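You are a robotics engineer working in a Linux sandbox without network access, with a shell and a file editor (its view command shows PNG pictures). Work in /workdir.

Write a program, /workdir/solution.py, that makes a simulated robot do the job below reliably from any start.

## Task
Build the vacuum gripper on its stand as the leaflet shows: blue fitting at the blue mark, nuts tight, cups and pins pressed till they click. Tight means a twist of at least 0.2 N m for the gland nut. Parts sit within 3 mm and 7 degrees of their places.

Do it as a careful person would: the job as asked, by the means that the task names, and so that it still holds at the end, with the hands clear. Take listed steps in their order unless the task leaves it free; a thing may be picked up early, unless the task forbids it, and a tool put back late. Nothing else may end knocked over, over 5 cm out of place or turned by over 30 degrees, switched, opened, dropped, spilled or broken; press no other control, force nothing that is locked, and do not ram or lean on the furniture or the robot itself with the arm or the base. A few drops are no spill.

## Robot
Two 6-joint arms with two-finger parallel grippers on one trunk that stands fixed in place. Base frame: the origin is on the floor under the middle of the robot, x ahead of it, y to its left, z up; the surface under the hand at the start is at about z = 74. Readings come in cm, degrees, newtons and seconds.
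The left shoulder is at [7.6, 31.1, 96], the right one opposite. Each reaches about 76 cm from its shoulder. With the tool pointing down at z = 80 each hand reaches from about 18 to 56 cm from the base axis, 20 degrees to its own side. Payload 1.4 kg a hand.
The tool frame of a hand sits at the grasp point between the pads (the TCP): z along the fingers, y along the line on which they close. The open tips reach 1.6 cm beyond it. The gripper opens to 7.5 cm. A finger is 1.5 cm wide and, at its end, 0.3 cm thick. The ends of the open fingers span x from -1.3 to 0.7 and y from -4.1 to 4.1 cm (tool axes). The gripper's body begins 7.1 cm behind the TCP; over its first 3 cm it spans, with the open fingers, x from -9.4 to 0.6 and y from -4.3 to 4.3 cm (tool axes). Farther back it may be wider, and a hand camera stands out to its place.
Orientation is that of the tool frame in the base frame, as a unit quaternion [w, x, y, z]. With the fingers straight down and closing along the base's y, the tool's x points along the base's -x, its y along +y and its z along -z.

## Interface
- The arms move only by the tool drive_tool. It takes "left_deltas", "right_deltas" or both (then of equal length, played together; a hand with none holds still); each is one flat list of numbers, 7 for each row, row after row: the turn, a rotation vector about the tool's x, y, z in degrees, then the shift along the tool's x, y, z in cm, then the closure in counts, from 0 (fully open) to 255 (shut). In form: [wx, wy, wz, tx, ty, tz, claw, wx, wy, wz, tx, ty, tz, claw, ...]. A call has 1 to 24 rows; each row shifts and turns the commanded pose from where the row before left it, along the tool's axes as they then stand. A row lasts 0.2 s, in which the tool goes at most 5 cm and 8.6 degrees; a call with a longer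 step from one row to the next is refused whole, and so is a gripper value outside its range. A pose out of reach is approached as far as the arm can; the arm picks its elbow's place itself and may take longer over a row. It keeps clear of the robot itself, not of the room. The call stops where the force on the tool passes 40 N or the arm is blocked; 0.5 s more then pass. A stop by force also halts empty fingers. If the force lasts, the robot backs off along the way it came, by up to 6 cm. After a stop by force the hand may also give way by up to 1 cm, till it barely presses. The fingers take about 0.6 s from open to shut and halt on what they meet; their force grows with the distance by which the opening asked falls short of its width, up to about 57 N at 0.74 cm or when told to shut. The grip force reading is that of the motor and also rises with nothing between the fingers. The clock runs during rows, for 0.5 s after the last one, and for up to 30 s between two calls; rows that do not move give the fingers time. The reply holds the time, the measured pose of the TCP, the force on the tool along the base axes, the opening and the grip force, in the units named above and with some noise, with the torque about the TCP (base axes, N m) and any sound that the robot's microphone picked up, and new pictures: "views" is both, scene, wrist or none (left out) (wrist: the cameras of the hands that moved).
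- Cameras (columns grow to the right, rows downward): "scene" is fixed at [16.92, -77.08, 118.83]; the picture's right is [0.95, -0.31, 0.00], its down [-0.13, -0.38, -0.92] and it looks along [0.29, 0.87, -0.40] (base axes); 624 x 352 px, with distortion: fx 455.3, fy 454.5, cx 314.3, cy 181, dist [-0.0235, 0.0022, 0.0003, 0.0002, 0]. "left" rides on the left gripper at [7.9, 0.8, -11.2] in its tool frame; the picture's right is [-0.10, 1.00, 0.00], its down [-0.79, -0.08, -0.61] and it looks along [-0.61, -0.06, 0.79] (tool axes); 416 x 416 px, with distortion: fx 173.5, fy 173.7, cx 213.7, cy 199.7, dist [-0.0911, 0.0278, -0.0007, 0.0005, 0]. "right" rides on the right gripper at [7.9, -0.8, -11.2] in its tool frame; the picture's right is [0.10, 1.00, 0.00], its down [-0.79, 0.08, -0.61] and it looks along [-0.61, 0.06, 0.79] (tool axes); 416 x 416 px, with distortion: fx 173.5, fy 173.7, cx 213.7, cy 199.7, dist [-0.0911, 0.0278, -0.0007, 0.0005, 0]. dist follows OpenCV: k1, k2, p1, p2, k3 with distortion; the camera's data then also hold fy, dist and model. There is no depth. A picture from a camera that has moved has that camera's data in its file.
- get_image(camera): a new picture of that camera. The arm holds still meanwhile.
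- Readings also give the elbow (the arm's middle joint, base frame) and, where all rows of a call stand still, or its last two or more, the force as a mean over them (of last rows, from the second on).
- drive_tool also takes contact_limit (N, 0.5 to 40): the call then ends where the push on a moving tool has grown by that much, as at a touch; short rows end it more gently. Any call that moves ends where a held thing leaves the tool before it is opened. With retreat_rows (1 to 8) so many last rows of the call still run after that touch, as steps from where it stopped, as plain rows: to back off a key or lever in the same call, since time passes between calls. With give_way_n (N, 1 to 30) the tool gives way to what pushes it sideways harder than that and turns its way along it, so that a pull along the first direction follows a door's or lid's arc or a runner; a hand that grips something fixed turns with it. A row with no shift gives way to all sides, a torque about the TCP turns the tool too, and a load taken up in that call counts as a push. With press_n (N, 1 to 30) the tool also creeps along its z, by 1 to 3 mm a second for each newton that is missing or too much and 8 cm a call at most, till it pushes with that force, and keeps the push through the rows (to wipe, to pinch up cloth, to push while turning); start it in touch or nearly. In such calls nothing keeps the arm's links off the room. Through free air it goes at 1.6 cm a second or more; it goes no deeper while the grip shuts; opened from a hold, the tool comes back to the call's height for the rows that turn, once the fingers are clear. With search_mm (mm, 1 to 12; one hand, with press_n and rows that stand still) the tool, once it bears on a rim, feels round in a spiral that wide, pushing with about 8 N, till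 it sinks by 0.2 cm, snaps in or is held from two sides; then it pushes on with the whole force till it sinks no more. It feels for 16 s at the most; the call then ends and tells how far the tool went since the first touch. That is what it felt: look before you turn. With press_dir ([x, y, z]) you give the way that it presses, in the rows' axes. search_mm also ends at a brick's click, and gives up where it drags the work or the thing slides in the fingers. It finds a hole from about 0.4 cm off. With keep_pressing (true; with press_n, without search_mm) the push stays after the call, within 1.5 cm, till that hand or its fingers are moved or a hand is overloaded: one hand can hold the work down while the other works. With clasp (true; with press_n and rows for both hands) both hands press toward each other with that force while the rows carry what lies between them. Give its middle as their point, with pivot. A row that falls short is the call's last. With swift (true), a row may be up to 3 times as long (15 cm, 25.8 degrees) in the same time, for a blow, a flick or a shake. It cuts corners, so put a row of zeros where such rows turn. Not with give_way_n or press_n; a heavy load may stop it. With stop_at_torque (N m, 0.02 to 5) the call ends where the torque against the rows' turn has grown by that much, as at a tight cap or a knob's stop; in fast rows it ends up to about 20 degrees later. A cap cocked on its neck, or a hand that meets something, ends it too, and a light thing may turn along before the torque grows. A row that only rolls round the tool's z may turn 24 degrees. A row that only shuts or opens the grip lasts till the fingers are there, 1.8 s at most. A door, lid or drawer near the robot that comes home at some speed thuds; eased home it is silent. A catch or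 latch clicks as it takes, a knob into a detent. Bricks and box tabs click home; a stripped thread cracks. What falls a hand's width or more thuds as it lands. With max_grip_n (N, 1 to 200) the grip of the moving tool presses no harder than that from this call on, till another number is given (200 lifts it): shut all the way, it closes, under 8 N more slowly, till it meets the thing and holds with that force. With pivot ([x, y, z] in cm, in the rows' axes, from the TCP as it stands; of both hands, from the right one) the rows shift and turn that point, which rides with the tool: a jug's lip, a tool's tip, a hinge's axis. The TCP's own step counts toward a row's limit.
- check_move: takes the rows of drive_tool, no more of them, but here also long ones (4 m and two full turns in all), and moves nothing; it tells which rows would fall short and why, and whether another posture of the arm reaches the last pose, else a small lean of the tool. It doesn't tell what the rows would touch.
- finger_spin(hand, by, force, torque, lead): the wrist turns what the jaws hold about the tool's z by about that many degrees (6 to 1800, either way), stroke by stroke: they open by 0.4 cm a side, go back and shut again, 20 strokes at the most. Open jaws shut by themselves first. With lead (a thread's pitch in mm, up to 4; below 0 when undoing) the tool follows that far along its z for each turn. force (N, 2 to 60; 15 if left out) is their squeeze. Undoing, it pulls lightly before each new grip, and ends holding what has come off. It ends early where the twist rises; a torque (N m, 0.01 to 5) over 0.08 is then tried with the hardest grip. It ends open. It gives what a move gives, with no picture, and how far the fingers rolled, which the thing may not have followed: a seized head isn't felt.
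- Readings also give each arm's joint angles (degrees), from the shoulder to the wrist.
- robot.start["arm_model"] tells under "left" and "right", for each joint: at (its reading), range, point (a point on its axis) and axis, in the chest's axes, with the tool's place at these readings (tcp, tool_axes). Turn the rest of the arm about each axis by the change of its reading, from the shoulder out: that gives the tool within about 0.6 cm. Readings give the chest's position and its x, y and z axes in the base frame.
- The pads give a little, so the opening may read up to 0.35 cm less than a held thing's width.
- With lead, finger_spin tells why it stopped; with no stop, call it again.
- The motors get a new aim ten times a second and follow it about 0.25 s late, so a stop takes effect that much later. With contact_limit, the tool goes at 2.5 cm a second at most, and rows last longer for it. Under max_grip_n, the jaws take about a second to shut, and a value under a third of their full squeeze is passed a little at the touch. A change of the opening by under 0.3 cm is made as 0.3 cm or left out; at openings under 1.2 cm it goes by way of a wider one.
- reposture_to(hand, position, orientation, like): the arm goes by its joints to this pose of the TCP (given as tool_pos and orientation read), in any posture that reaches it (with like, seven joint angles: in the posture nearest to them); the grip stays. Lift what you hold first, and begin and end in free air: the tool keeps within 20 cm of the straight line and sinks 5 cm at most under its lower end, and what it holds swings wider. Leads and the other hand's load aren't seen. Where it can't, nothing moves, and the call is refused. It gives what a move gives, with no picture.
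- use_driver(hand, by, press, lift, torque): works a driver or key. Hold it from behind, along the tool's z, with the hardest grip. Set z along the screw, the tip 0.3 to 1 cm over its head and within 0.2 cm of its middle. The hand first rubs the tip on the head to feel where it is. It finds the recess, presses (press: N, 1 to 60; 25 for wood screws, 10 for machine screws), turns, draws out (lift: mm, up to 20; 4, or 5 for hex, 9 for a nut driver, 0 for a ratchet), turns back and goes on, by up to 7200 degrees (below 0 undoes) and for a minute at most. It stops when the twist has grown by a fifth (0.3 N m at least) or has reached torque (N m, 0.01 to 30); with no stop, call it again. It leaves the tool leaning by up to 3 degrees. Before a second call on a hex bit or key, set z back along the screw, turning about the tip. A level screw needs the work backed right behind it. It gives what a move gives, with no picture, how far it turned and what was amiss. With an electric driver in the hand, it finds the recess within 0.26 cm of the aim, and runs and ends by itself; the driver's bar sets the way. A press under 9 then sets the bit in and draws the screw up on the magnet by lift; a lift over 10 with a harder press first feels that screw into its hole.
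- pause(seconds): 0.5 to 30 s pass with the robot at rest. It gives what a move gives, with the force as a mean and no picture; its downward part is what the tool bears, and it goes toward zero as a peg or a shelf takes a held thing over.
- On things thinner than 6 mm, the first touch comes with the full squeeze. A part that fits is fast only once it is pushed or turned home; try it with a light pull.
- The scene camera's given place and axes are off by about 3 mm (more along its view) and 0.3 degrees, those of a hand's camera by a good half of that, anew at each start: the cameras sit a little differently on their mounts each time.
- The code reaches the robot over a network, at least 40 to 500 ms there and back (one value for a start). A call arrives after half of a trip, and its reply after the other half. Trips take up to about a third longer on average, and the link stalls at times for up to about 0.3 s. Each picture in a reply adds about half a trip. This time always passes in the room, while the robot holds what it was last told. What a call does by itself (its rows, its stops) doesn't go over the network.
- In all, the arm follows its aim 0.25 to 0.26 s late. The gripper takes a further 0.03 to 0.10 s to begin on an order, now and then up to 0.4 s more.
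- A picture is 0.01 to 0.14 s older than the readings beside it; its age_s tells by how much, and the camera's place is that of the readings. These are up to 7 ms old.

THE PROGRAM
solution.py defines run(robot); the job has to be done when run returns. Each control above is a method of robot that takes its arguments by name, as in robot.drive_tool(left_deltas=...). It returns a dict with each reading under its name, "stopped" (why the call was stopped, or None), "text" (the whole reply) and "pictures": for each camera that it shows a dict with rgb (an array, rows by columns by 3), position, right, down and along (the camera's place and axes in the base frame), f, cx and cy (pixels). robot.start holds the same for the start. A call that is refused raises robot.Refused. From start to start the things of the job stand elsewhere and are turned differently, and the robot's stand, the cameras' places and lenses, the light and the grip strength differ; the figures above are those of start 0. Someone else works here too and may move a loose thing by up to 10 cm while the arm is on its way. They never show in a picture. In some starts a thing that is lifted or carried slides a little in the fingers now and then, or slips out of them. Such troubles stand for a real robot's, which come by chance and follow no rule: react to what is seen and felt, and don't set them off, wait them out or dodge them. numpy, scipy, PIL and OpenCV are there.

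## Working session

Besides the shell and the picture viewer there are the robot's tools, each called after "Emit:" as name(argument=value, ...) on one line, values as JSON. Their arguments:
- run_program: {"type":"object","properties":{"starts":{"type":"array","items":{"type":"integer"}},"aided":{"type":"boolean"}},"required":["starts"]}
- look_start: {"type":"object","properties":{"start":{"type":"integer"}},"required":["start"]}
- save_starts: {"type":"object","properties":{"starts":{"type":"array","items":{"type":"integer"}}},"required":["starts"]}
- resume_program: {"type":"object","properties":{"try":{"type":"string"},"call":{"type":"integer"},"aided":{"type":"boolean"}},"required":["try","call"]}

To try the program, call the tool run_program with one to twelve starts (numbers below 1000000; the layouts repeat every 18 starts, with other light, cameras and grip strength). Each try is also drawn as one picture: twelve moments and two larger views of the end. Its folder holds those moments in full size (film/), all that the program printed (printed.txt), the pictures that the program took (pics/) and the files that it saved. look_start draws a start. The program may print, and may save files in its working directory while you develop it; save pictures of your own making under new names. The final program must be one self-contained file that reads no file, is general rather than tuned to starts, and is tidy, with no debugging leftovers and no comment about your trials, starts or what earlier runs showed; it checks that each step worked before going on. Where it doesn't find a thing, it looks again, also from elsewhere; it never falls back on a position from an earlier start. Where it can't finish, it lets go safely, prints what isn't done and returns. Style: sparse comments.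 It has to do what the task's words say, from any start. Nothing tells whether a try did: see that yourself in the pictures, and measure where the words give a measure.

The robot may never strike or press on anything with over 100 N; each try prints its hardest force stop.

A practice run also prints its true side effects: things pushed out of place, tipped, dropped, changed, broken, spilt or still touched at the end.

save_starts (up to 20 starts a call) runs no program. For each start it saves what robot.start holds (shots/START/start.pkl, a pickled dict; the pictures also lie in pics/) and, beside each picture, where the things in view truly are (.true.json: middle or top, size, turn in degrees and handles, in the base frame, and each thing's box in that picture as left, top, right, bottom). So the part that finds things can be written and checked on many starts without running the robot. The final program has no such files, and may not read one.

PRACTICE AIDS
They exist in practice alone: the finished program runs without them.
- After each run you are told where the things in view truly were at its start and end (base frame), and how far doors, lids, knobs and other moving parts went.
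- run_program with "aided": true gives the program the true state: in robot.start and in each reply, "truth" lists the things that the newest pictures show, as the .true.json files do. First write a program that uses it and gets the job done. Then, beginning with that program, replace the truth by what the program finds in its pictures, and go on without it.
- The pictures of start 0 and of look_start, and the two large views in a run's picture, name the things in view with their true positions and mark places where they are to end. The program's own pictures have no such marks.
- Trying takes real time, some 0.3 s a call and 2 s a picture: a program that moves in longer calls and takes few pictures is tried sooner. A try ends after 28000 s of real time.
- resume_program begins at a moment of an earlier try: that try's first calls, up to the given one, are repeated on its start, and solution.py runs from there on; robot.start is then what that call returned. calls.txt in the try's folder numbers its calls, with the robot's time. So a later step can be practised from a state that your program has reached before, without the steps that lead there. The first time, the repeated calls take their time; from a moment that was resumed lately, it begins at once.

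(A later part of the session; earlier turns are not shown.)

```bash
cd /workdir; ls; ls src; wc -l src/*; cat build.py
```

```text
armerr.pkl
armerr.py
armfit.py
ba.py
ba0.pkl
ba1.pkl
ba2.py
build.py
c.sh
cmdlog.py
colstat.py
dev.py
devlog.py
dv.py
dv2.py
ed.py
exp_arm.py
exp_c.py
exp_id.py
exp_survey.py
feeds.py
fing.py
geo.py
joint.pkl
kin.py
lay.py
lib0.py
mont.py
o1.txt
o2.txt
old
ov.py
pics
runs
sec.sh
shapes0.py
shots
show.py
slides.py
solution.py
src
start0
t10.py
t11.py
t2.py
t3.py
t4.py
t5.py
t6.py
t7.py
t8.py
t9.py
t_est.py
t_plan.py
v
vis.py
a_kin.py
b_vis.py
c_shapes.py
d_est.py
e_find.py
f_arm.py
g_plan.py
h_job.py
  135 src/a_kin.py
  230 src/b_vis.py
   78 src/c_shapes.py
  252 src/d_est.py
  182 src/e_find.py
  160 src/f_arm.py
  133 src/g_plan.py
  302 src/h_job.py
 1472 total
import sys,glob,re,pickle,zlib,base64
parts=[re.sub(r'^from [a-z]_\w+ import \*\n+','',open(f).read()).rstrip() for f in sorted(glob.glob('/workdir/src/[a-z]_*.py'))]
s='\n\n\n'.join(parts)+'\n'
if 'final' not in sys.argv:
    c=''
    if len(sys.argv)>2 and sys.argv[2].isdigit(): c=base64.b64encode(zlib.compress(pickle.dumps(pickle.load(open(f'/workdir/runs/{sys.argv[1]}/snaps.pkl','rb'))[1][int(sys.argv[2])]))).decode()
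    s+=open('/workdir/dev.py').read()+'CHECK = %r\n'%c+__import__('os').environ.get('X','')+'\n'
open('/workdir/solution.py','w').write(s);compile(s,'solution.py','exec');print(s.count('\n'),'lines')
```

```bash
cd /workdir; cat src/a_kin.py src/b_vis.py src/c_shapes.py
```

```text
from collections import defaultdict
from functools import cache, cached_property
from itertools import product
from types import SimpleNamespace

import cv2
import numpy as np
from scipy.linalg import block_diag
from scipy.ndimage import binary_dilation, gaussian_filter1d
from scipy.spatial import ConvexHull
from scipy.spatial.transform import Rotation

DOWN = np.diag([-1.0, 1.0, -1.0])
UP = np.array([0.0, 0.0, 1.0])


def rot(v):
    return cv2.Rodrigues(np.radians(np.asarray(v, float)))[0]


def rotvec(R):
    return np.degrees(Rotation.from_matrix(R).as_rotvec())


def rz(a):
    return rot([0, 0, a])


def unit(v):
    return v / np.maximum(np.linalg.norm(v, axis=-1, keepdims=True), 1e-12)


def wrap(a):
    return (a + 180.0) % 360.0 - 180.0


def adjoint(p, R):
    """Turns a twist (cm, degrees) in the frame (p, R) into one about the base origin."""
    A = np.zeros((6, 6))
    A[:3, :3] = A[3:, 3:] = R
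    A[:3, 3:] = np.radians([[0, -p[2], p[1]], [p[2], 0, -p[0]], [-p[1], p[0], 0]] @ R)
    return A


def compose(a, b):
    return a[0] + a[1] @ b[0], a[1] @ b[1]


def invert(a):
    return -a[1].T @ a[0], a[1].T


def nudge(twist):
    return twist[:3], rot(twist[3:])


def aim(heading, tilt):
    return rz(heading) @ rot([0, -tilt, 0]) @ DOWN


class Kinematics:
    JOINTS = [0, 1, 3, 4, 5, 6]

    def __init__(self, start, side):
        m = start['arm_model'][side]
        origin, axes = np.array(start['chest position']), np.array(start['chest axes']).T
        self.at = np.array(m['at'])[self.JOINTS]
        self.range = np.array(m['range'])[self.JOINTS]
        self.point = np.array(m['point'])[self.JOINTS] @ axes.T + origin
        self.axis = unit(np.array(m['axis'])[self.JOINTS] @ axes.T)
        self.tcp = axes @ np.array(m['tcp']) + origin
        self.tool = Rotation.from_matrix(axes @ np.array(m['tool_axes']).T).as_matrix()
        P, A = self.point, self.axis
        self.base = P[0, :2]
        self.shoulder = np.linalg.norm(P[1, :2] - self.base), P[1, 2]
        wrist = P[4] + A[4] * ((P[5] - P[4]) @ A[4])
        self.links = [np.linalg.norm(v) for v in (P[2] - P[1], P[3] - P[2], wrist - P[3])]
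        self.offset = self.tool.T @ (self.tcp - wrist)
        mirror = np.sign(A[0, 2])
        self.sign = np.array([mirror, 1, 1, 1, mirror, mirror])
        self.zero = np.zeros(6)
        self.zero = self.at - self.inverse(self.tcp, self.tool)

    def chain(self, q):
        R, t, points, axes = np.eye(3), np.zeros(3), [], []
        for p, a, d in zip(self.point, self.axis, q - self.at):
            points.append(R @ p + t)
            axes.append(R @ a)
            R = R @ rot(a * d)
            t = points[-1] - R @ p
        return R @ self.tcp + t, R @ self.tool, np.array(points), np.array(axes)

    def forward(self, q):
        return self.chain(q)[:2]

    def jacobian(self, q):
        p, _, points, axes = self.chain(q)
        return np.vstack([np.cross(axes, p - points).T, axes.T])

    def inverse(self, p, R):
        a, b, c = self.links
        wrist = p - R @ self.offset
        yaw = np.arctan2(*(wrist[:2] - self.base)[::-1])
        out = np.array([np.cos(yaw), np.sin(yaw), 0.0])
        side = np.array([-out[1], out[0], 0.0])
        z = R[:, 2]
        pitch = np.arctan2(z @ out, z[2]) % (2 * np.pi)
        r = (wrist[:2] - self.base) @ out[:2] - c * np.sin(pitch) - self.shoulder[0]
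        h = wrist[2] - c * np.cos(pitch) - self.shoulder[1]
        cos = (r * r + h * h - a * a - b * b) / (2 * a * b)
        if abs(cos) > 1:
            return None
        elbow = np.arccos(cos)
        upper = np.arctan2(r, h) - np.arctan2(b * np.sin(elbow), a + b * cos)
        hinge = np.cos(pitch) * out - np.sin(pitch) * UP
        roll = np.arctan2(-hinge @ R[:, 1], hinge @ R[:, 0])
        raw = [yaw, upper, elbow, pitch - upper - elbow, -np.arcsin(z @ side), roll]
        return self.zero + self.sign * np.degrees(raw)

    def margin(self, q):
        """Degrees left to the joints' limits, the stretched elbow, and the hand camera's touch of the upper arm."""
        if q is None:
            return -99.0
        margin = min((q - self.range[:, 0]).min(), (self.range[:, 1] - q).min(), q[2] - self.zero[2])
        if q[2] > 105:
            p, R, points, _ = self.chain(q)
            limb = np.vstack([np.linspace(points[0] - 6 * UP, points[1], 5), np.linspace(points[1], points[2], 10)])
            gap = np.linalg.norm(np.maximum(np.abs((limb - p) @ R - [5.5, 0, -12.2]) - [5.5, 2.6, 2.4], 0), axis=1).min()
            margin = min(margin, 4 * (gap - 4.8))
        return margin


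def read_pose(reply, side):
    w, x, y, z = reply[side + '_orientation']
    return np.array(reply[side + '_tool_pos'], float), Rotation.from_quat([x, y, z, w]).as_matrix()
from a_kin import *


TABLE = 74.0
COLOURS = {
    'mat': (108, 140, 178), 'white': (205, 212, 222), 'alu': (180, 196, 216), 'bar': (50, 56, 70),
    'hole': (8, 8, 10), 'chrome': (185, 192, 205), 'bronze': (165, 110, 60), 'pin': (175, 155, 45),
    'brass': (165, 140, 45), 'red': (175, 55, 45), 'blue': (40, 85, 190), 'hand': (40, 42, 48), 'mirror': (0, 0, 0)}
MATERIALS = list(COLOURS)
PALETTE = np.array(list(COLOURS.values()), float)
SHADES = {'mat': 'mat', 'white': 'light', 'alu': 'light', 'bar': 'dark', 'bronze': 'yellow', 'pin': 'yellow',
          'brass': 'yellow', 'red': 'red', 'blue': 'blue'}
MAT_TONE = np.array([4.95, -0.39, -0.22])
OPPONENT = np.array([[0.2, 0.2, 0.2], [0.71, -0.71, 0.0], [0.41, 0.41, -0.82]])


def on_mat(X):
    return (X[..., 0] > 17) & (X[..., 0] < 72) & (X[..., 1] > -46) & (X[..., 1] < 53)


class Hull:
    """Convex solid given by its corners."""

    def __init__(self, points, material, weight=1.0, crease=0.0, base=1.0):
        self.points, self.material = np.array(points, float), MATERIALS.index(material)
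        self.weight, self.crease, self.base = weight, crease, base
        hull = ConvexHull(self.points)
        self.planes = np.unique(hull.equations.round(6), axis=0)
        self.centre = self.points.mean(0)
        self.radius = np.linalg.norm(self.points - self.centre, axis=1).max()
        self.edges = []
        for i, others in enumerate(hull.neighbors):
            for j in others[others > i]:
                a, b = hull.equations[i, :3], hull.equations[j, :3]
                if a @ b < 0.99999:
                    self.edges.append((*np.intersect1d(hull.simplices[i], hull.simplices[j]), a, b))

    def outline(self, eye, spacing):
        for i, j, a, b in self.edges:
            p, q = self.points[i], self.points[j]
            front = int(a @ (eye - p) > 0) + int(b @ (eye - p) > 0)
            weight = [0, self.base if min(a[2], b[2]) < -0.99 else 1, self.crease if max(a[2], b[2]) > 0.99 else 0][front]
            if weight:
                dp, dq = np.linalg.norm(p - eye), np.linalg.norm(q - eye)
                n = int(np.linalg.norm((p - eye) / dp - (q - eye) / dq) / spacing)
                s = np.arange(1, n) / max(n, 1)
                s = s * dp / (s * dp + (1 - s) * dq)
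                yield p + s[:, None] * (q - p), unit(q - p), (a + b) * [1, 1, front == 1], weight, front == 2

    def hit(self, eye, rays):
        rate = rays @ self.planes[:, :3].T
        t = -(self.planes[:, :3] @ eye + self.planes[:, 3]) / np.where(rate == 0, 1e-12, rate)
        near, far = np.where(rate < 0, t, -np.inf).max(1), np.where(rate >= 0, t, np.inf).min(1)
        return np.where((near < far) & (near > 0), near, np.inf)


def box(x0, x1, y0, y1, z0, z1, *style):
    return Hull([(x, y, z) for x in (x0, x1) for y in (y0, y1) for z in (z0, z1)], *style)


class Cone:
    """Frustum round a line parallel to the body's z."""

    def __init__(self, z0, z1, r0, r1, material, weight=1.0, x=0.0):
        self.foot, self.length, self.r0, self.r1 = np.array([x, 0.0, z0]), z1 - z0, r0, r1
        self.material, self.weight = MATERIALS.index(material), weight
        self.slope = (r1 - r0) / self.length
        self.centre = self.foot + UP * self.length / 2
        self.radius = np.hypot(self.length / 2, max(r0, r1))

    def outline(self, eye, spacing):
        e = eye - self.foot
        step = spacing * np.linalg.norm(e) * 0.6
        toward = np.arctan2(e[1], e[0])
        half = np.arccos(np.clip((self.r0 + self.slope * e[2]) / max(np.hypot(*e[:2]), 1e-6), -1, 1))
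        for z, r, facing in ((0.0, self.r0, e[2] < 0), (self.length, self.r1, e[2] > self.length)):
            a0, a1 = (half, 2 * np.pi - half) if facing else (-half, half)
            n = int(round((a1 - a0) * r / step))
            a = toward + a0 + (a1 - a0) * (np.arange(n) + 0.5) / max(n, 1)
            X = self.foot + np.c_[r * np.cos(a), r * np.sin(a), np.full(n, z)]
            yield X, np.c_[-np.sin(a), np.cos(a), np.zeros(n)], X - self.centre, 1, False
        for a in (toward - half, toward + half) if 0 < half < np.pi else ():
            out = np.array([np.cos(a), np.sin(a), 0.0])
            line = out * (self.r1 - self.r0) + UP * self.length
            n = int(round(np.linalg.norm(np.cross(line, unit(e))) / step))
            yield self.foot + out * self.r0 + ((np.arange(n) + 0.5) / max(n, 1))[:, None] * line, unit(line), out, 1, False

    def hit(self, eye, rays):
        e = eye - self.foot
        r, dr = self.r0 + self.slope * e[2], self.slope * rays[:, 2]
        a = (rays[:, :2] ** 2).sum(1) - dr * dr
        b = rays[:, :2] @ e[:2] - r * dr
        disc = b * b - a * (e[:2] @ e[:2] - r * r)
        t = (-b - np.sqrt(np.maximum(disc, 0))) / np.where(a == 0, 1e-12, a)
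        z = e[2] + t * rays[:, 2]
        best = np.where((disc > 0) & (t > 0) & (z >= 0) & (z <= self.length), t, np.inf)
        for z, radius in ((0.0, self.r0), (self.length, self.r1)):
            t = (z - e[2]) / np.where(rays[:, 2] == 0, 1e-12, rays[:, 2])
            inside = (t > 0) & (((e[:2] + t[:, None] * rays[:, :2]) ** 2).sum(1) < radius ** 2)
            best = np.where(inside, np.minimum(best, t), best)
        return best


class View:
    """A picture with the estimate of the camera's true pose."""

    def __init__(self, picture, camera):
        self.rgb = picture['rgb'].astype(np.float32)
        self.camera, self.p, self.R = camera, camera.p, camera.R
        self.f = np.array([picture['f'], picture.get('fy', picture['f'])])
        self.c = np.array([picture['cx'], picture['cy']]) - 0.5
        self.dist = np.array(picture.get('dist', np.zeros(5)), float)

    def lens(self, X):
        x, y = np.clip(X[:, :2] / np.maximum(X[:, 2:], 1e-3), -3, 3).T
        k1, k2, p1, p2, k3 = self.dist
        r = x * x + y * y
        s = 1 + r * (k1 + r * (k2 + r * k3))
        return np.c_[x * s + 2 * p1 * x * y + p2 * (r + 2 * x * x), y * s + p1 * (r + 2 * y * y) + 2 * p2 * x * y] * self.f + self.c

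    def project(self, X):
        return self.lens((np.reshape(X, (-1, 3)) - self.p) @ self.R)

    def rays(self, uv):
        K = np.array([[self.f[0], 0, self.c[0]], [0, self.f[1], self.c[1]], [0, 0, 1]])
        n = cv2.undistortPointsIter(np.array(uv, float).reshape(-1, 1, 2), K, self.dist, None, None, (3, 30, 1e-6))[:, 0]
        return unit(np.c_[n, np.ones(len(n))] @ self.R.T)

    def within(self, uv, border=2):
        return ((uv >= border) & (uv <= np.array(self.rgb.shape[1::-1]) - 1 - border)).all(-1)

    def sample(self, uv, image=None):
        uv = uv.astype(np.float32)
        return cv2.remap(self.rgb if image is None else image, uv[..., 0], uv[..., 1], cv2.INTER_CUBIC, borderMode=cv2.BORDER_REPLICATE)

    def on_table(self, uv, height=0.0):
        rays = self.rays(uv)
        return self.p + rays * ((TABLE + height - self.p[2]) / np.minimum(rays[:, 2:], -1e-3))

    @cached_property
    def shades(self):
        """Masks of the broad colour classes, judged against the mat."""
        log = np.log(cv2.GaussianBlur(self.rgb, (0, 0), 0.6) + 10)
        tone = np.stack([log.mean(-1), log[..., 0] - log[..., 2], log[..., 0] - log[..., 1]], -1)
        uv = np.mgrid[:tone.shape[1]:8, :tone.shape[0]:8].reshape(2, -1).T
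        spots = tone[uv[:, 1], uv[:, 0]]
        mat = on_mat(self.on_table(uv)) & (np.abs(spots - MAT_TONE) < [0.75, 0.17, 0.11]).all(1)
        light, warm, red = np.moveaxis(tone - (np.median(spots[mat], 0) if mat.sum() > 20 else MAT_TONE), -1, 0)
        return {'mat': (np.abs(warm) < 0.1) & (np.abs(light) < 0.5),
                'light': (light > -0.1) & (warm > 0.1) & (warm < 0.7),
                'dark': (light < -0.3) & (warm < 0.7) & ((light < -0.5) | (warm > 0.08)),
                'yellow': (warm > 0.7) & (red < 0.56 * warm),
                'red': (warm > 0.7) & (red > 0.56 * warm),
                'blue': (warm < -0.3) & (warm - red < -0.17)}


def cast(bodies, eye, rays):
    """Depth, material, body and solid that each ray meets first."""
    depth = np.where((rays[:, 2] < -1e-3) & (eye[2] > TABLE), (TABLE - 0.02 - eye[2]) / np.minimum(rays[:, 2], -1e-3), 1e4)
    found = np.tile([0, -1, -1], (len(rays), 1))
    for i, body in enumerate(bodies):
        e, local = body.R.T @ (eye - body.p), rays @ body.R
        for j, solid in enumerate(body.solids):
            to = solid.centre - e
            reach = to @ to - solid.radius ** 2
            near = np.flatnonzero(local @ to > np.sqrt(reach)) if reach > 0 else np.arange(len(rays))
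            if len(near):
                t = solid.hit(e, local[near])
                closer = t < depth[near]
                depth[near[closer]], found[near[closer]] = t[closer], (solid.material, i, j)
    return depth, *found.T


def outlines(view, bodies, wanted, spacing=3.0):
    """Points on the visible outlines of the wanted bodies, with the colour step expected across each."""
    rows = []
    for i, body in enumerate(bodies):
        eye = body.R.T @ (view.p - body.p)
        for j, solid in enumerate(body.solids if body in wanted else ()):
            for X, T, away, weight, crease in solid.outline(eye, spacing / view.f[0]) if solid.weight else ():
                row = np.empty((len(X), 17))
                row[:, :3], row[:, 3:6], row[:, 6:9], row[:, 9:12] = X, body.at(X), T @ body.R.T, away @ body.R.T
                row[:, 12:] = i, j, solid.weight * weight, solid.material, crease
                rows.append(row)
    rows = np.vstack(rows + [np.zeros((0, 17))])
    rows = rows[view.within(view.project(rows[:, 3:6]), 3)]
    local, X, T, away = (rows[:, k:k + 3] for k in (0, 3, 6, 9))
    owner, part, material = (rows[:, k].astype(int) for k in (12, 13, 15))
    distance, ray = np.linalg.norm(X - view.p, axis=1), unit(X - view.p)
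    out = unit(np.cross(T, ray))
    out *= np.sign((away * out).sum(1))[:, None]
    crease = rows[:, 16] > 0
    shifts = np.array([-0.15, -1.3, 0.4, 1.6, -3.0, 3.0]) / view.f[0]
    depth, seen, whose, which = (a.reshape(6, -1) for a in cast(bodies, view.p, unit(ray + shifts[:, None, None] * out).reshape(-1, 3)))
    hand = MATERIALS.index('hand')
    good = (whose[0] == owner) & (which[0] == part) & (seen[1] == material)
    good &= np.where(crease, (seen[3] == material) | (seen[3] == 0), (seen[2] == seen[3]) & (seen[2] != material))
    good &= (material == hand) | (seen != hand).all(0)
    uv = view.project(X)
    normal = unit(view.project(X + 0.01 * T) - uv)[:, ::-1] * [1, -1]
    normal *= np.sign((normal * (view.project(X + 0.01 * out) - uv)).sum(1))[:, None]
    edges = dict(local=local, uv=uv, normal=normal, owner=owner, part=part, weight=rows[:, 14], inner=material, outer=seen[2],
                 step=PALETTE[seen[2]] * (1 - 0.3 * crease[:, None]) - PALETTE[material])
    return {k: v[good] for k, v in edges.items()}


def scan(view, edges, reach):
    """Strength of the expected colour step along each outline point's normal, in steps of half a pixel."""
    s = np.arange(-reach - 2.0, reach + 2.01, 0.5)
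    profile = view.sample(edges['uv'][:, None] + s[:, None] * edges['normal'][:, None]) @ OPPONENT.T
    step = edges['step'] @ OPPONENT.T
    change = ((profile[:, 6:] - profile[:, :-6]) * 0.25 + (profile[:, 5:-1] - profile[:, 1:-5]) * 0.5
              + (profile[:, 4:-2] - profile[:, 2:-4]) * 0.45)
    shiny = (edges['inner'] == MATERIALS.index('mirror')) | (edges['outer'] == MATERIALS.index('mirror'))
    slope = np.where(shiny[:, None], np.linalg.norm(change, axis=2), np.einsum('nsc,nc->ns', change, unit(step)))
    return s[3:-3], slope, np.where(shiny, 40, np.linalg.norm(step, axis=1))


def measure(view, edges, reach):
    """Adds to each outline point the nearest colour step and how far it is trusted."""
    s, slope, size = scan(view, edges, reach)
    s, a, b, c = s[1:-1], slope[:, :-2], slope[:, 1:-1], slope[:, 2:]
    score = np.where((b >= a) & (b > c), np.minimum(b, size[:, None]) * np.exp(-0.5 * (s / reach) ** 2), 0)
    k, n = score.argmax(1), np.arange(len(score))
    a, b, c, hit = a[n, k], b[n, k], c[n, k], score[n, k] > 0
    offset = s[k] + 0.25 * (c - a) / np.maximum(2 * b - a - c, 1e-3) * hit
    found = edges['uv'] + offset[:, None] * edges['normal']
    inside, outside = view.sample(found[:, None] + np.array([[-1.5], [1.5]]) * edges['normal'][:, None]).mean(2).T
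    trust = edges['weight'] * hit * (b > 0.2 * size) * (size > 12) * np.clip((b - 4) / 16, 0, 1)
    return dict(edges, found=found, trust=trust, contrast=(inside - outside) / (np.abs(inside + outside) + 1))
from b_vis import *

PORTS = (-9.23, -3.08, 3.08, 9.23)
PIN_HOLES = (-6.155, 6.155)
BED, BAR_TOP, PORT_TOP = 2.57, 2.02, 3.0


def stand_solids():
    solids = [box(-12.96, 12.96, -3.95, 3.95, 0, 0.75, 'alu', 1, 1, 0), box(8.5, 12.54, -3.76, -2.56, 0.75, 0.77, 'blue'),
              box(-15.17, 15.17, -1.16, 1.16, 0, 0.38, 'alu', 0.7, 1, 0)]
    for k in (1, -1):
        solids += [box(k * 6.04, k * 12.18, -2.37, 2.37, 0.75, BED, 'alu', 0.5, 0.6, 0),
                   box(k * 11.27, k * 12.1, -1.18, 1.18, BED, 3.3, 'white', 0.3, 0.5, 0)]
        solids += [box(k * 6.3, k * 8.52, j * 1.56, j * 2.34, BED, 3.3, 'white', 0.3, 0.5, 0) for j in (1, -1)]
    return solids


def manifold_solids():
    solids = [box(-11.2, 11.2, -1.5, 1.5, 0, BAR_TOP, 'bar', 1, 0.3, 0.05), box(9.2, 10.4, -3.2, -2.1, 0.4, 1.6, 'blue', 0),
              box(9.2, 10.4, -2.1, -1.5, 0.4, 1.6, 'chrome', 0)]
    for x in PORTS:
        solids += [Cone(BAR_TOP, PORT_TOP, 0.715, 0.715, 'chrome', 0.7, x), Cone(PORT_TOP, PORT_TOP + 0.002, 0.54, 0.54, 'hole', 1, x)]
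    return solids + [Cone(BAR_TOP, BAR_TOP + 0.002, 0.36, 0.36, 'hole', 1, x) for x in PIN_HOLES]


def turned(material, *profile, weight=1.0):
    return [Cone(z0, z1, r0, r1, material, weight) for (z0, r0), (z1, r1) in zip(profile, profile[1:]) if z1 > z0]


def finger_solids(sign, width):
    levels = [(1.6, -0.7, 0.28), (-1.1, -2.68, 0.745), (-4, -4.39, 1.95), (-5.2, -9.4, 2.4), (-7.1, -9.4, 2.4)]
    rings = [[(x, sign * (width / 2 + y), z) for x, y in ((0.6, 0), (0.6, t), (back, 0), (back, t / 2))] for z, back, t in levels]
    return [Hull(a + b, 'hand', float(i < 2)) for i, (a, b) in enumerate(zip(rings, rings[1:]))]


def hand_solids(width):
    palm = [box(-9.4, 0.6, -4.3, 4.3, -10.1, -6, 'hand', 0), Cone(-22, -10, 3, 3, 'hand', 0, -4.4)]
    return finger_solids(1, width) + finger_solids(-1, width) + palm


@cache
def surface(solid):
    if isinstance(solid, Cone):
        s, a = np.meshgrid(np.linspace(0, 1, int(solid.length / 0.4) + 2), np.radians(np.arange(0, 360, 30)))
        r = solid.r0 + (solid.r1 - solid.r0) * s
        return solid.foot + np.stack([r * np.cos(a), r * np.sin(a), s * solid.length], -1).reshape(-1, 3)
    low, high = solid.points.min(0), solid.points.max(0)
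    axes = [np.linspace(a, b, int((b - a) / 0.7) + 2) for a, b in zip(low[:2], high[:2])]
    return np.stack(np.meshgrid(*axes, high[2]), -1).reshape(-1, 3)


@cache
def hand_hulls(width):
    bulk = [box(-10, 1.4, -4.8, 4.8, -20, -5.6, 'hand'), box(-10, -4, -width / 2 - 2, width / 2 + 2, -6, -3.6, 'hand'),
            box(0, 10.9, -2.6, 2.6, -14.5, -9.8, 'hand')]
    return finger_solids(1, width)[:3] + finger_solids(-1, width)[:3] + bulk


SOLIDS = {
    'stand': stand_solids(),
    'manifold': manifold_solids(),
    'rack': [box(-8, 8, -6.49, 6.49, 0, 1.8, 'white', 1, 0.5, 0.05)],
    'board': [box(-9.49, 9.49, -5.49, 5.49, 0, 0.8, 'white', 1, 0.5, 0.05)],
    'filter': turned('bronze', (0, 0.455), (1.2, 0.455)),
    'stem': turned('mirror', (0, 0.42), (1.1, 0.42), (1.1, 0.7), (1.3, 0.7), (1.3, 0.42), (4.3, 0.42), (4.3, 0.28), (5.3, 0.28), weight=0.5),
    'nut': turned('brass', (0, 1.3), (1.4, 1.3)) + [Cone(1.4, 1.402, 0.44, 0.44, 'hole', 0.3), Cone(-0.002, 0, 0.78, 0.78, 'hole', 0.3)],
    'cup': turned('red', (0, 0.62), (1.24, 0.62), (1.38, 0.73), (1.6, 0.55), (2.0, 0.79)),
    'pin': turned('pin', (0, 0.3), (1.2, 0.3), (1.2, 0.575), (3.63, 0.575), (4.85, 0.23))}

SLOTS = {
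    'rack': [('filter', x, -4.5, 1.8) for x in (-6, -2, 2, 6)] + [('stem', x, 4.5, 0.7) for x in (-6, -2, 2, 6)]
    + [('pin', x, 0, 0.6) for x in (-2, 2)],
    'board': [(kind, x, y, 0.8) for kind, y in (('nut', -2.8), ('cup', 3.0)) for x in (-7.2, -2.4, 2.4, 7.2)]}

# How a loose part can rest: the lean of its axis and the height of its foot.
RESTS = {'filter': [(0, 0), (90, 0.455)], 'stem': [(95, 0.8)], 'nut': [(0, 0), (180, 1.4), (90, 1.3)],
         'cup': [(0, 0), (180, 2.0), (85, 0.62)], 'pin': [(90, 0.575)]}
LENGTHS = {'filter': 1.2, 'stem': 5.3, 'nut': 1.4, 'cup': 2.0, 'pin': 5.0}
```

```bash
cd /workdir; cat src/d_est.py
```

```text
from c_shapes import *

LEVEL = np.zeros(3), np.eye(3)


class Frame:
    """A pose relative to a parent; its error is part of the world's state."""

    def __init__(self, world, kind, parent, local, spread):
        self.world, self.kind, self.parent, self.local = world, kind, parent, local
        self.solids = SOLIDS.get(kind, [])
        self.slot = world.extend(spread)
        world.frames.append(self)
        self.refresh()

    @property
    def pose(self):
        return self.p, self.R

    def at(self, local):
        return np.asarray(local, float) @ self.R.T + self.p

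    def lineage(self):
        return [self] + (self.parent.lineage() if self.parent else [])

    def refresh(self):
        local = compose(self.local, nudge(self.world.x[self.slot]))
        self.p, self.R = compose(self.parent.pose if self.parent else LEVEL, local)
        self.jacobian = adjoint(self.p, self.R)

    def full_jacobian(self):
        J = np.zeros((6, len(self.world.x)))
        for frame in self.lineage():
            J[:, frame.slot] = frame.jacobian
        return J


class Tool(Frame):
    """The true tool pose: the read one, corrected for offsets, sag, backlash and the arm's mounting."""
    MEAN = [0] * 6 + [0, 0.05, 0, 0.45, 0, 0] + [-0.09, -0.06, 0, -0.03, -0.06, -0.05] + [0] * 18
    DRIFT = np.array([0.09, 0.05, 0.05, 0.06, 0.11, 0.08])
    STRAINED = np.array([0.1, 0.1, 0.1, 0.35, 0.35, 0.4])
    SPREAD = ([0.3, 0.5, 0.5, 2.5, 1.0, 4.0] + [0, 0.04, 0.04, 0.3, 0.3, 0] + [0.05] * 6 + [0.1, 0.1, 0.1, 0.1, 0.7, 0.1]
              + [0.45, 0.45, 0.45, 0.7, 0.7, 0] + list(DRIFT))

    def __init__(self, world, start, side):
        self.side, self.kin = side, Kinematics(start, side)
        self.q, self.lash, self.slip, self.width = self.kin.at, np.zeros(6), LEVEL, None
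        self.bound, self.strained, self.load = False, False, 0.0
        super().__init__(world, 'hand', None, None, self.SPREAD)
        world.x[self.slot] = self.MEAN
        self.read(start)

    def error(self, q):
        p, R, points, axes = self.kin.chain(q)
        centres = np.vstack([(points[1:4] + points[2:5]) / 2, p + R @ [-4.4, 0, -12], p])
        carried = np.array([1.3, 1.0, 0.8, 1.0, -self.load / 9.8]) * (np.array([1, 2, 3, 5, 5]) >= np.arange(6)[:, None])
        moment = carried @ centres - carried.sum(1)[:, None] * points
        torque = 0.098 * (moment[:, 0] * axes[:, 1] - moment[:, 1] * axes[:, 0])
        return np.array([np.ones(6), torque, self.lash, np.radians(q - [15, 40, 80, 55, 90, 0]), np.zeros(6), np.ones(6)])

    def mounting(self):
        foot = self.kin.point[0], np.eye(3)
        return compose(compose(foot, nudge(self.world.x[self.slot][24:30])), invert(foot))

    def refresh(self):
        factors = self.error(self.q)
        p, R, points, axes = self.kin.chain(self.q + (factors * self.world.x[self.slot].reshape(6, 6)).sum(0))
        self.p, self.R = compose(self.mounting(), compose((p, R), self.slip))
        joints = np.vstack([np.radians(np.cross(points, axes)).T, axes.T])
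        self.jacobian = np.hstack([joints * f for f in factors])
        self.jacobian[:, 24:30] = adjoint(self.kin.point[0], np.eye(3))

    def read(self, reply):
        self.reading = read_pose(reply, self.side)
        q, exact = np.array(reply[self.side + '_joint angles'])[self.kin.JOINTS], self.kin.inverse(*self.reading)
        q = exact if exact is not None and np.abs(exact - q).max() < 2 else q
        step, self.q = q - self.q, q
        self.lash = np.clip(self.lash + step / 0.15, -1, 1)
        self.slip = compose(invert(self.kin.forward(q)), self.reading)
        kept = np.exp(-np.abs(step) / 6 - np.abs(step).sum() / 60)
        kept *= 0.7 if self.bound else 0.2 if self.strained else 1
        self.world.fade(np.arange(self.slot.stop - 6, self.slot.stop), kept, self.STRAINED if self.bound else self.DRIFT)
        self.strained, self.load = self.bound, self.bound * max(reply[self.side + '_ft_force'][2] - 3, 0)
        if self.width != reply[self.side + '_gripper_width']:
            self.width = reply[self.side + '_gripper_width']
            self.solids = hand_solids(self.width)

    def pose_at(self, q):
        true = q + (self.error(q) * self.world.x[self.slot].reshape(6, 6)).sum(0)
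        return compose(self.mounting(), compose(self.kin.forward(true), self.slip))

    def joints_for(self, pose):
        """The joint readings at which the tool truly has this pose, or None."""
        true = self.kin.inverse(*compose(invert(self.mounting()), compose(pose, invert(self.slip))))
        q = true
        for _ in range(0 if true is None else 2):
            q = true - (self.error(q) * self.world.x[self.slot].reshape(6, 6)).sum(0)
        return q


class World:
    """Kalman filter over the arms' errors and the poses of all things, fed with outlines seen by the hand cameras."""

    def __init__(self):
        self.x, self.P, self.frames = np.zeros(0), np.zeros((0, 0)), []

    def extend(self, spread):
        self.x = np.r_[self.x, np.zeros(len(spread))]
        self.P = block_diag(self.P, np.diag(np.square(spread)))
        return slice(len(self.x) - len(spread), len(self.x))

    def refresh(self):
        for frame in sorted(self.frames, key=lambda f: len(f.lineage())):
            frame.refresh()

    def save(self):
        return self.x.copy(), self.P.copy(), [(f.parent, f.local) for f in self.frames]

    def restore(self, saved):
        self.x, self.P = saved[0].copy(), saved[1].copy()
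        for frame, link in zip(self.frames, saved[2]):
            frame.parent, frame.local = link
        self.refresh()

    def bodies(self, root=None):
        return [f for f in self.frames if f.solids and (root is None or root in f.lineage())]

    def fade(self, index, kept, spread):
        self.x[index] *= kept
        self.P[index] *= kept[:, None]
        self.P[:, index] *= kept
        self.P[index, index] += (1 - kept ** 2) * np.square(spread)

    def place(self, frame, parent, local, spread):
        frame.parent, frame.local = parent, local
        self.fade(np.r_[frame.slot], np.zeros(6), spread)
        self.refresh()

    def loosen(self, frame, spread, about=None):
        A = np.linalg.solve(frame.jacobian, adjoint(*(about or frame.pose))) * spread
        self.P[frame.slot, frame.slot] += A @ A.T

    def relative(self, frame, other):
        return np.linalg.solve(adjoint(*frame.pose), frame.full_jacobian() - (other.full_jacobian() if other else 0))

    def attach(self, frame, parent):
        T = np.eye(len(self.x))
        T[frame.slot] = self.relative(frame, parent)
        self.P = T @ self.P @ T.T
        self.x[frame.slot] = 0
        frame.parent, frame.local = parent, compose(invert(parent.pose if parent else LEVEL), frame.pose)
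        self.refresh()

    def expect(self, frame, other, local, spread):
        """Takes in that the frame has this pose relative to the other one."""
        p, R = compose(invert(frame.pose), compose(other.pose if other else LEVEL, local))
        H = self.relative(frame, other)
        gain = np.linalg.solve(H @ self.P @ H.T + np.diag(np.square(spread)), H @ self.P).T
        self.x += gain @ np.r_[p, rotvec(R)]
        self.P -= gain @ H @ self.P
        self.refresh()

    def settle(self, view, x):
        self.x = x
        self.refresh()
        view.p, view.R = view.camera.pose

    def linearise(self, view, bodies, edges):
        """For each body: its outline points, their pixels, their rates for a twist of the body, and that twist's rates."""
        for i in np.unique(edges['owner']):
            own, body = edges['owner'] == i, bodies[i]
            X = body.at(edges['local'][own])
            uv = view.project(X + np.eye(4, 3)[:, None] * 1e-3).reshape(4, -1, 2)
            grad = ((uv[:3] - uv[3]) * edges['normal'][own]).sum(2).T * 1e3 @ body.R
            yield body, own, uv[3], np.c_[grad, np.radians(np.cross(edges['local'][own], grad))], self.relative(body, view.camera)

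    def search(self, view, bodies, edges, reach=16):
        """The likely state that lays most outlines on colour steps, from random draws."""
        groups = list(self.linearise(view, bodies, edges))
        M = np.vstack([g[4] for g in groups])
        rates = block_diag(*[g[3] for g in groups])
        values, vectors = np.linalg.eigh(M @ self.P @ M.T)
        vectors = vectors[:, values > 1e-9] / np.sqrt(values[values > 1e-9])
        basis = self.P @ M.T @ vectors
        _, size, modes = np.linalg.svd(rates @ (M @ basis), full_matrices=False)
        basis = basis @ modes[size > 6].T
        if not basis.size:
            return self.x
        moves = (rates @ (M @ basis)).astype(np.float32)
        s, slope, size = scan(view, edges, reach)
        gain = (np.clip(slope / np.maximum(0.6 * size, 15)[:, None], 0, 1) * edges['weight'][:, None]).astype(np.float32)
        rng, best = np.random.default_rng(0), np.zeros((1, basis.shape[1]))
        for scale, blur in ((1.1, 5), (0.5, 4), (0.25, 3), (0.12, 2), (0.06, 1.5)):
            noise = rng.normal(size=(500, best.shape[1])) * scale
            draws = np.vstack([best, best[rng.integers(len(best), size=500)] + noise * (rng.random(noise.shape) < 0.6)])
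            index = np.clip((2 * (moves @ draws.T.astype(np.float32) - s[0]) + 0.5).astype(np.int32), 0, len(s) - 1)
            score = np.take_along_axis(gaussian_filter1d(gain, blur), index, 1).sum(0) * blur / 6 - (draws ** 2).sum(1) / 2
            best = draws[np.argsort(-score)[:8]]
        return self.x + basis @ best[0]

    def model_error(self, view, body, points):
        """How far a fit may be off; a small part's size and foreshortening tell nothing."""
        error = np.diag([0.012] * 3 + [0.06] * 3) ** 2
        if body.kind in LENGTHS:
            ray = unit(body.at(points.mean(0)) - view.p) @ body.R
            nod = 8 * np.cross(ray, UP)
            for twist in (np.r_[ray, 0, 0, 0], np.r_[np.cross(points.mean(0), np.radians(nod)), nod]):
                error += np.outer(twist, twist)
        return error

    def observe(self, view, ignore=frozenset()):
        """Updates the state from a picture; gives for each body the share and the amount of its outline that is expected."""
        bodies, prior = self.bodies(), self.x.copy()
        wanted = [b for b in bodies if not ignore & set(b.lineage()) and (b.kind != 'hand' or b is view.camera.parent)]
        self.settle(view, prior)
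        H, fits = np.zeros_like(self.P), {}
        for reach in (0, 4, 2):
            edges = outlines(view, bodies, wanted, 3.0 if reach else 5.0)
            if len(edges['uv']) < 5:
                break
            if not reach:
                self.settle(view, self.search(view, bodies, edges))
                continue
            edges = measure(view, edges, reach)
            for width in (2.0, 1.2, 0.9) if reach > 2 else (0.8, 0.7):
                H, pull, bloom = np.zeros_like(self.P), np.zeros_like(prior), np.eye(len(prior))[view.camera.bloom]
                for body, own, uv, rates, M in self.linearise(view, bodies, edges):
                    contrast, trust = edges['contrast'][own], edges['trust'][own]
                    misfit = ((edges['found'][own] - uv) * edges['normal'][own]).sum(1) - contrast * (0.65 + bloom @ self.x)
                    amount = (edges['weight'][own] ** 2).sum()
                    fits[body] = (trust * np.exp(-0.5 * (misfit / 0.8) ** 2)) @ edges['weight'][own] / amount, amount
                    weight = trust / (1 + (misfit / width) ** 2) ** 2 * (0.3 if body.kind == 'hand' else 4)
                    weight *= reach > 2 or fits[body][0] > 0.25
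                    rates, M = np.c_[rates, contrast], np.vstack([M, bloom])
                    info = rates.T @ (rates * weight[:, None])
                    damp = M.T @ np.linalg.inv(np.eye(7) + info @ block_diag(self.model_error(view, body, edges['local'][own]), 0.02))
                    H += damp @ info @ M
                    pull += damp @ (rates.T @ (weight * misfit))
                self.settle(view, prior + self.P @ np.linalg.solve(np.eye(len(prior)) + H @ self.P, pull + H @ (self.x - prior)))
        P = np.linalg.solve(np.eye(len(prior)) + self.P @ H, self.P)
        self.P = (P + P.T) / 2
        view.fits = defaultdict(lambda: (0.0, 0.0), fits)


def hand_camera(world, tool):
    sign = 1 if tool.side == 'left' else -1
    axes = np.array([[-0.0974 * sign, 0.9952, 0], [-0.787, -0.077 * sign, -0.612], [-0.6092, -0.0597 * sign, 0.7908]])
    mount = np.array([7.9, 0.776 * sign, -11.287]), Rotation.from_matrix(axes.T).as_matrix()
    camera = Frame(world, 'camera', tool, mount, [0.17] * 3 + [0.2] * 3)
    camera.bloom = world.extend([0.3])
    return camera
```

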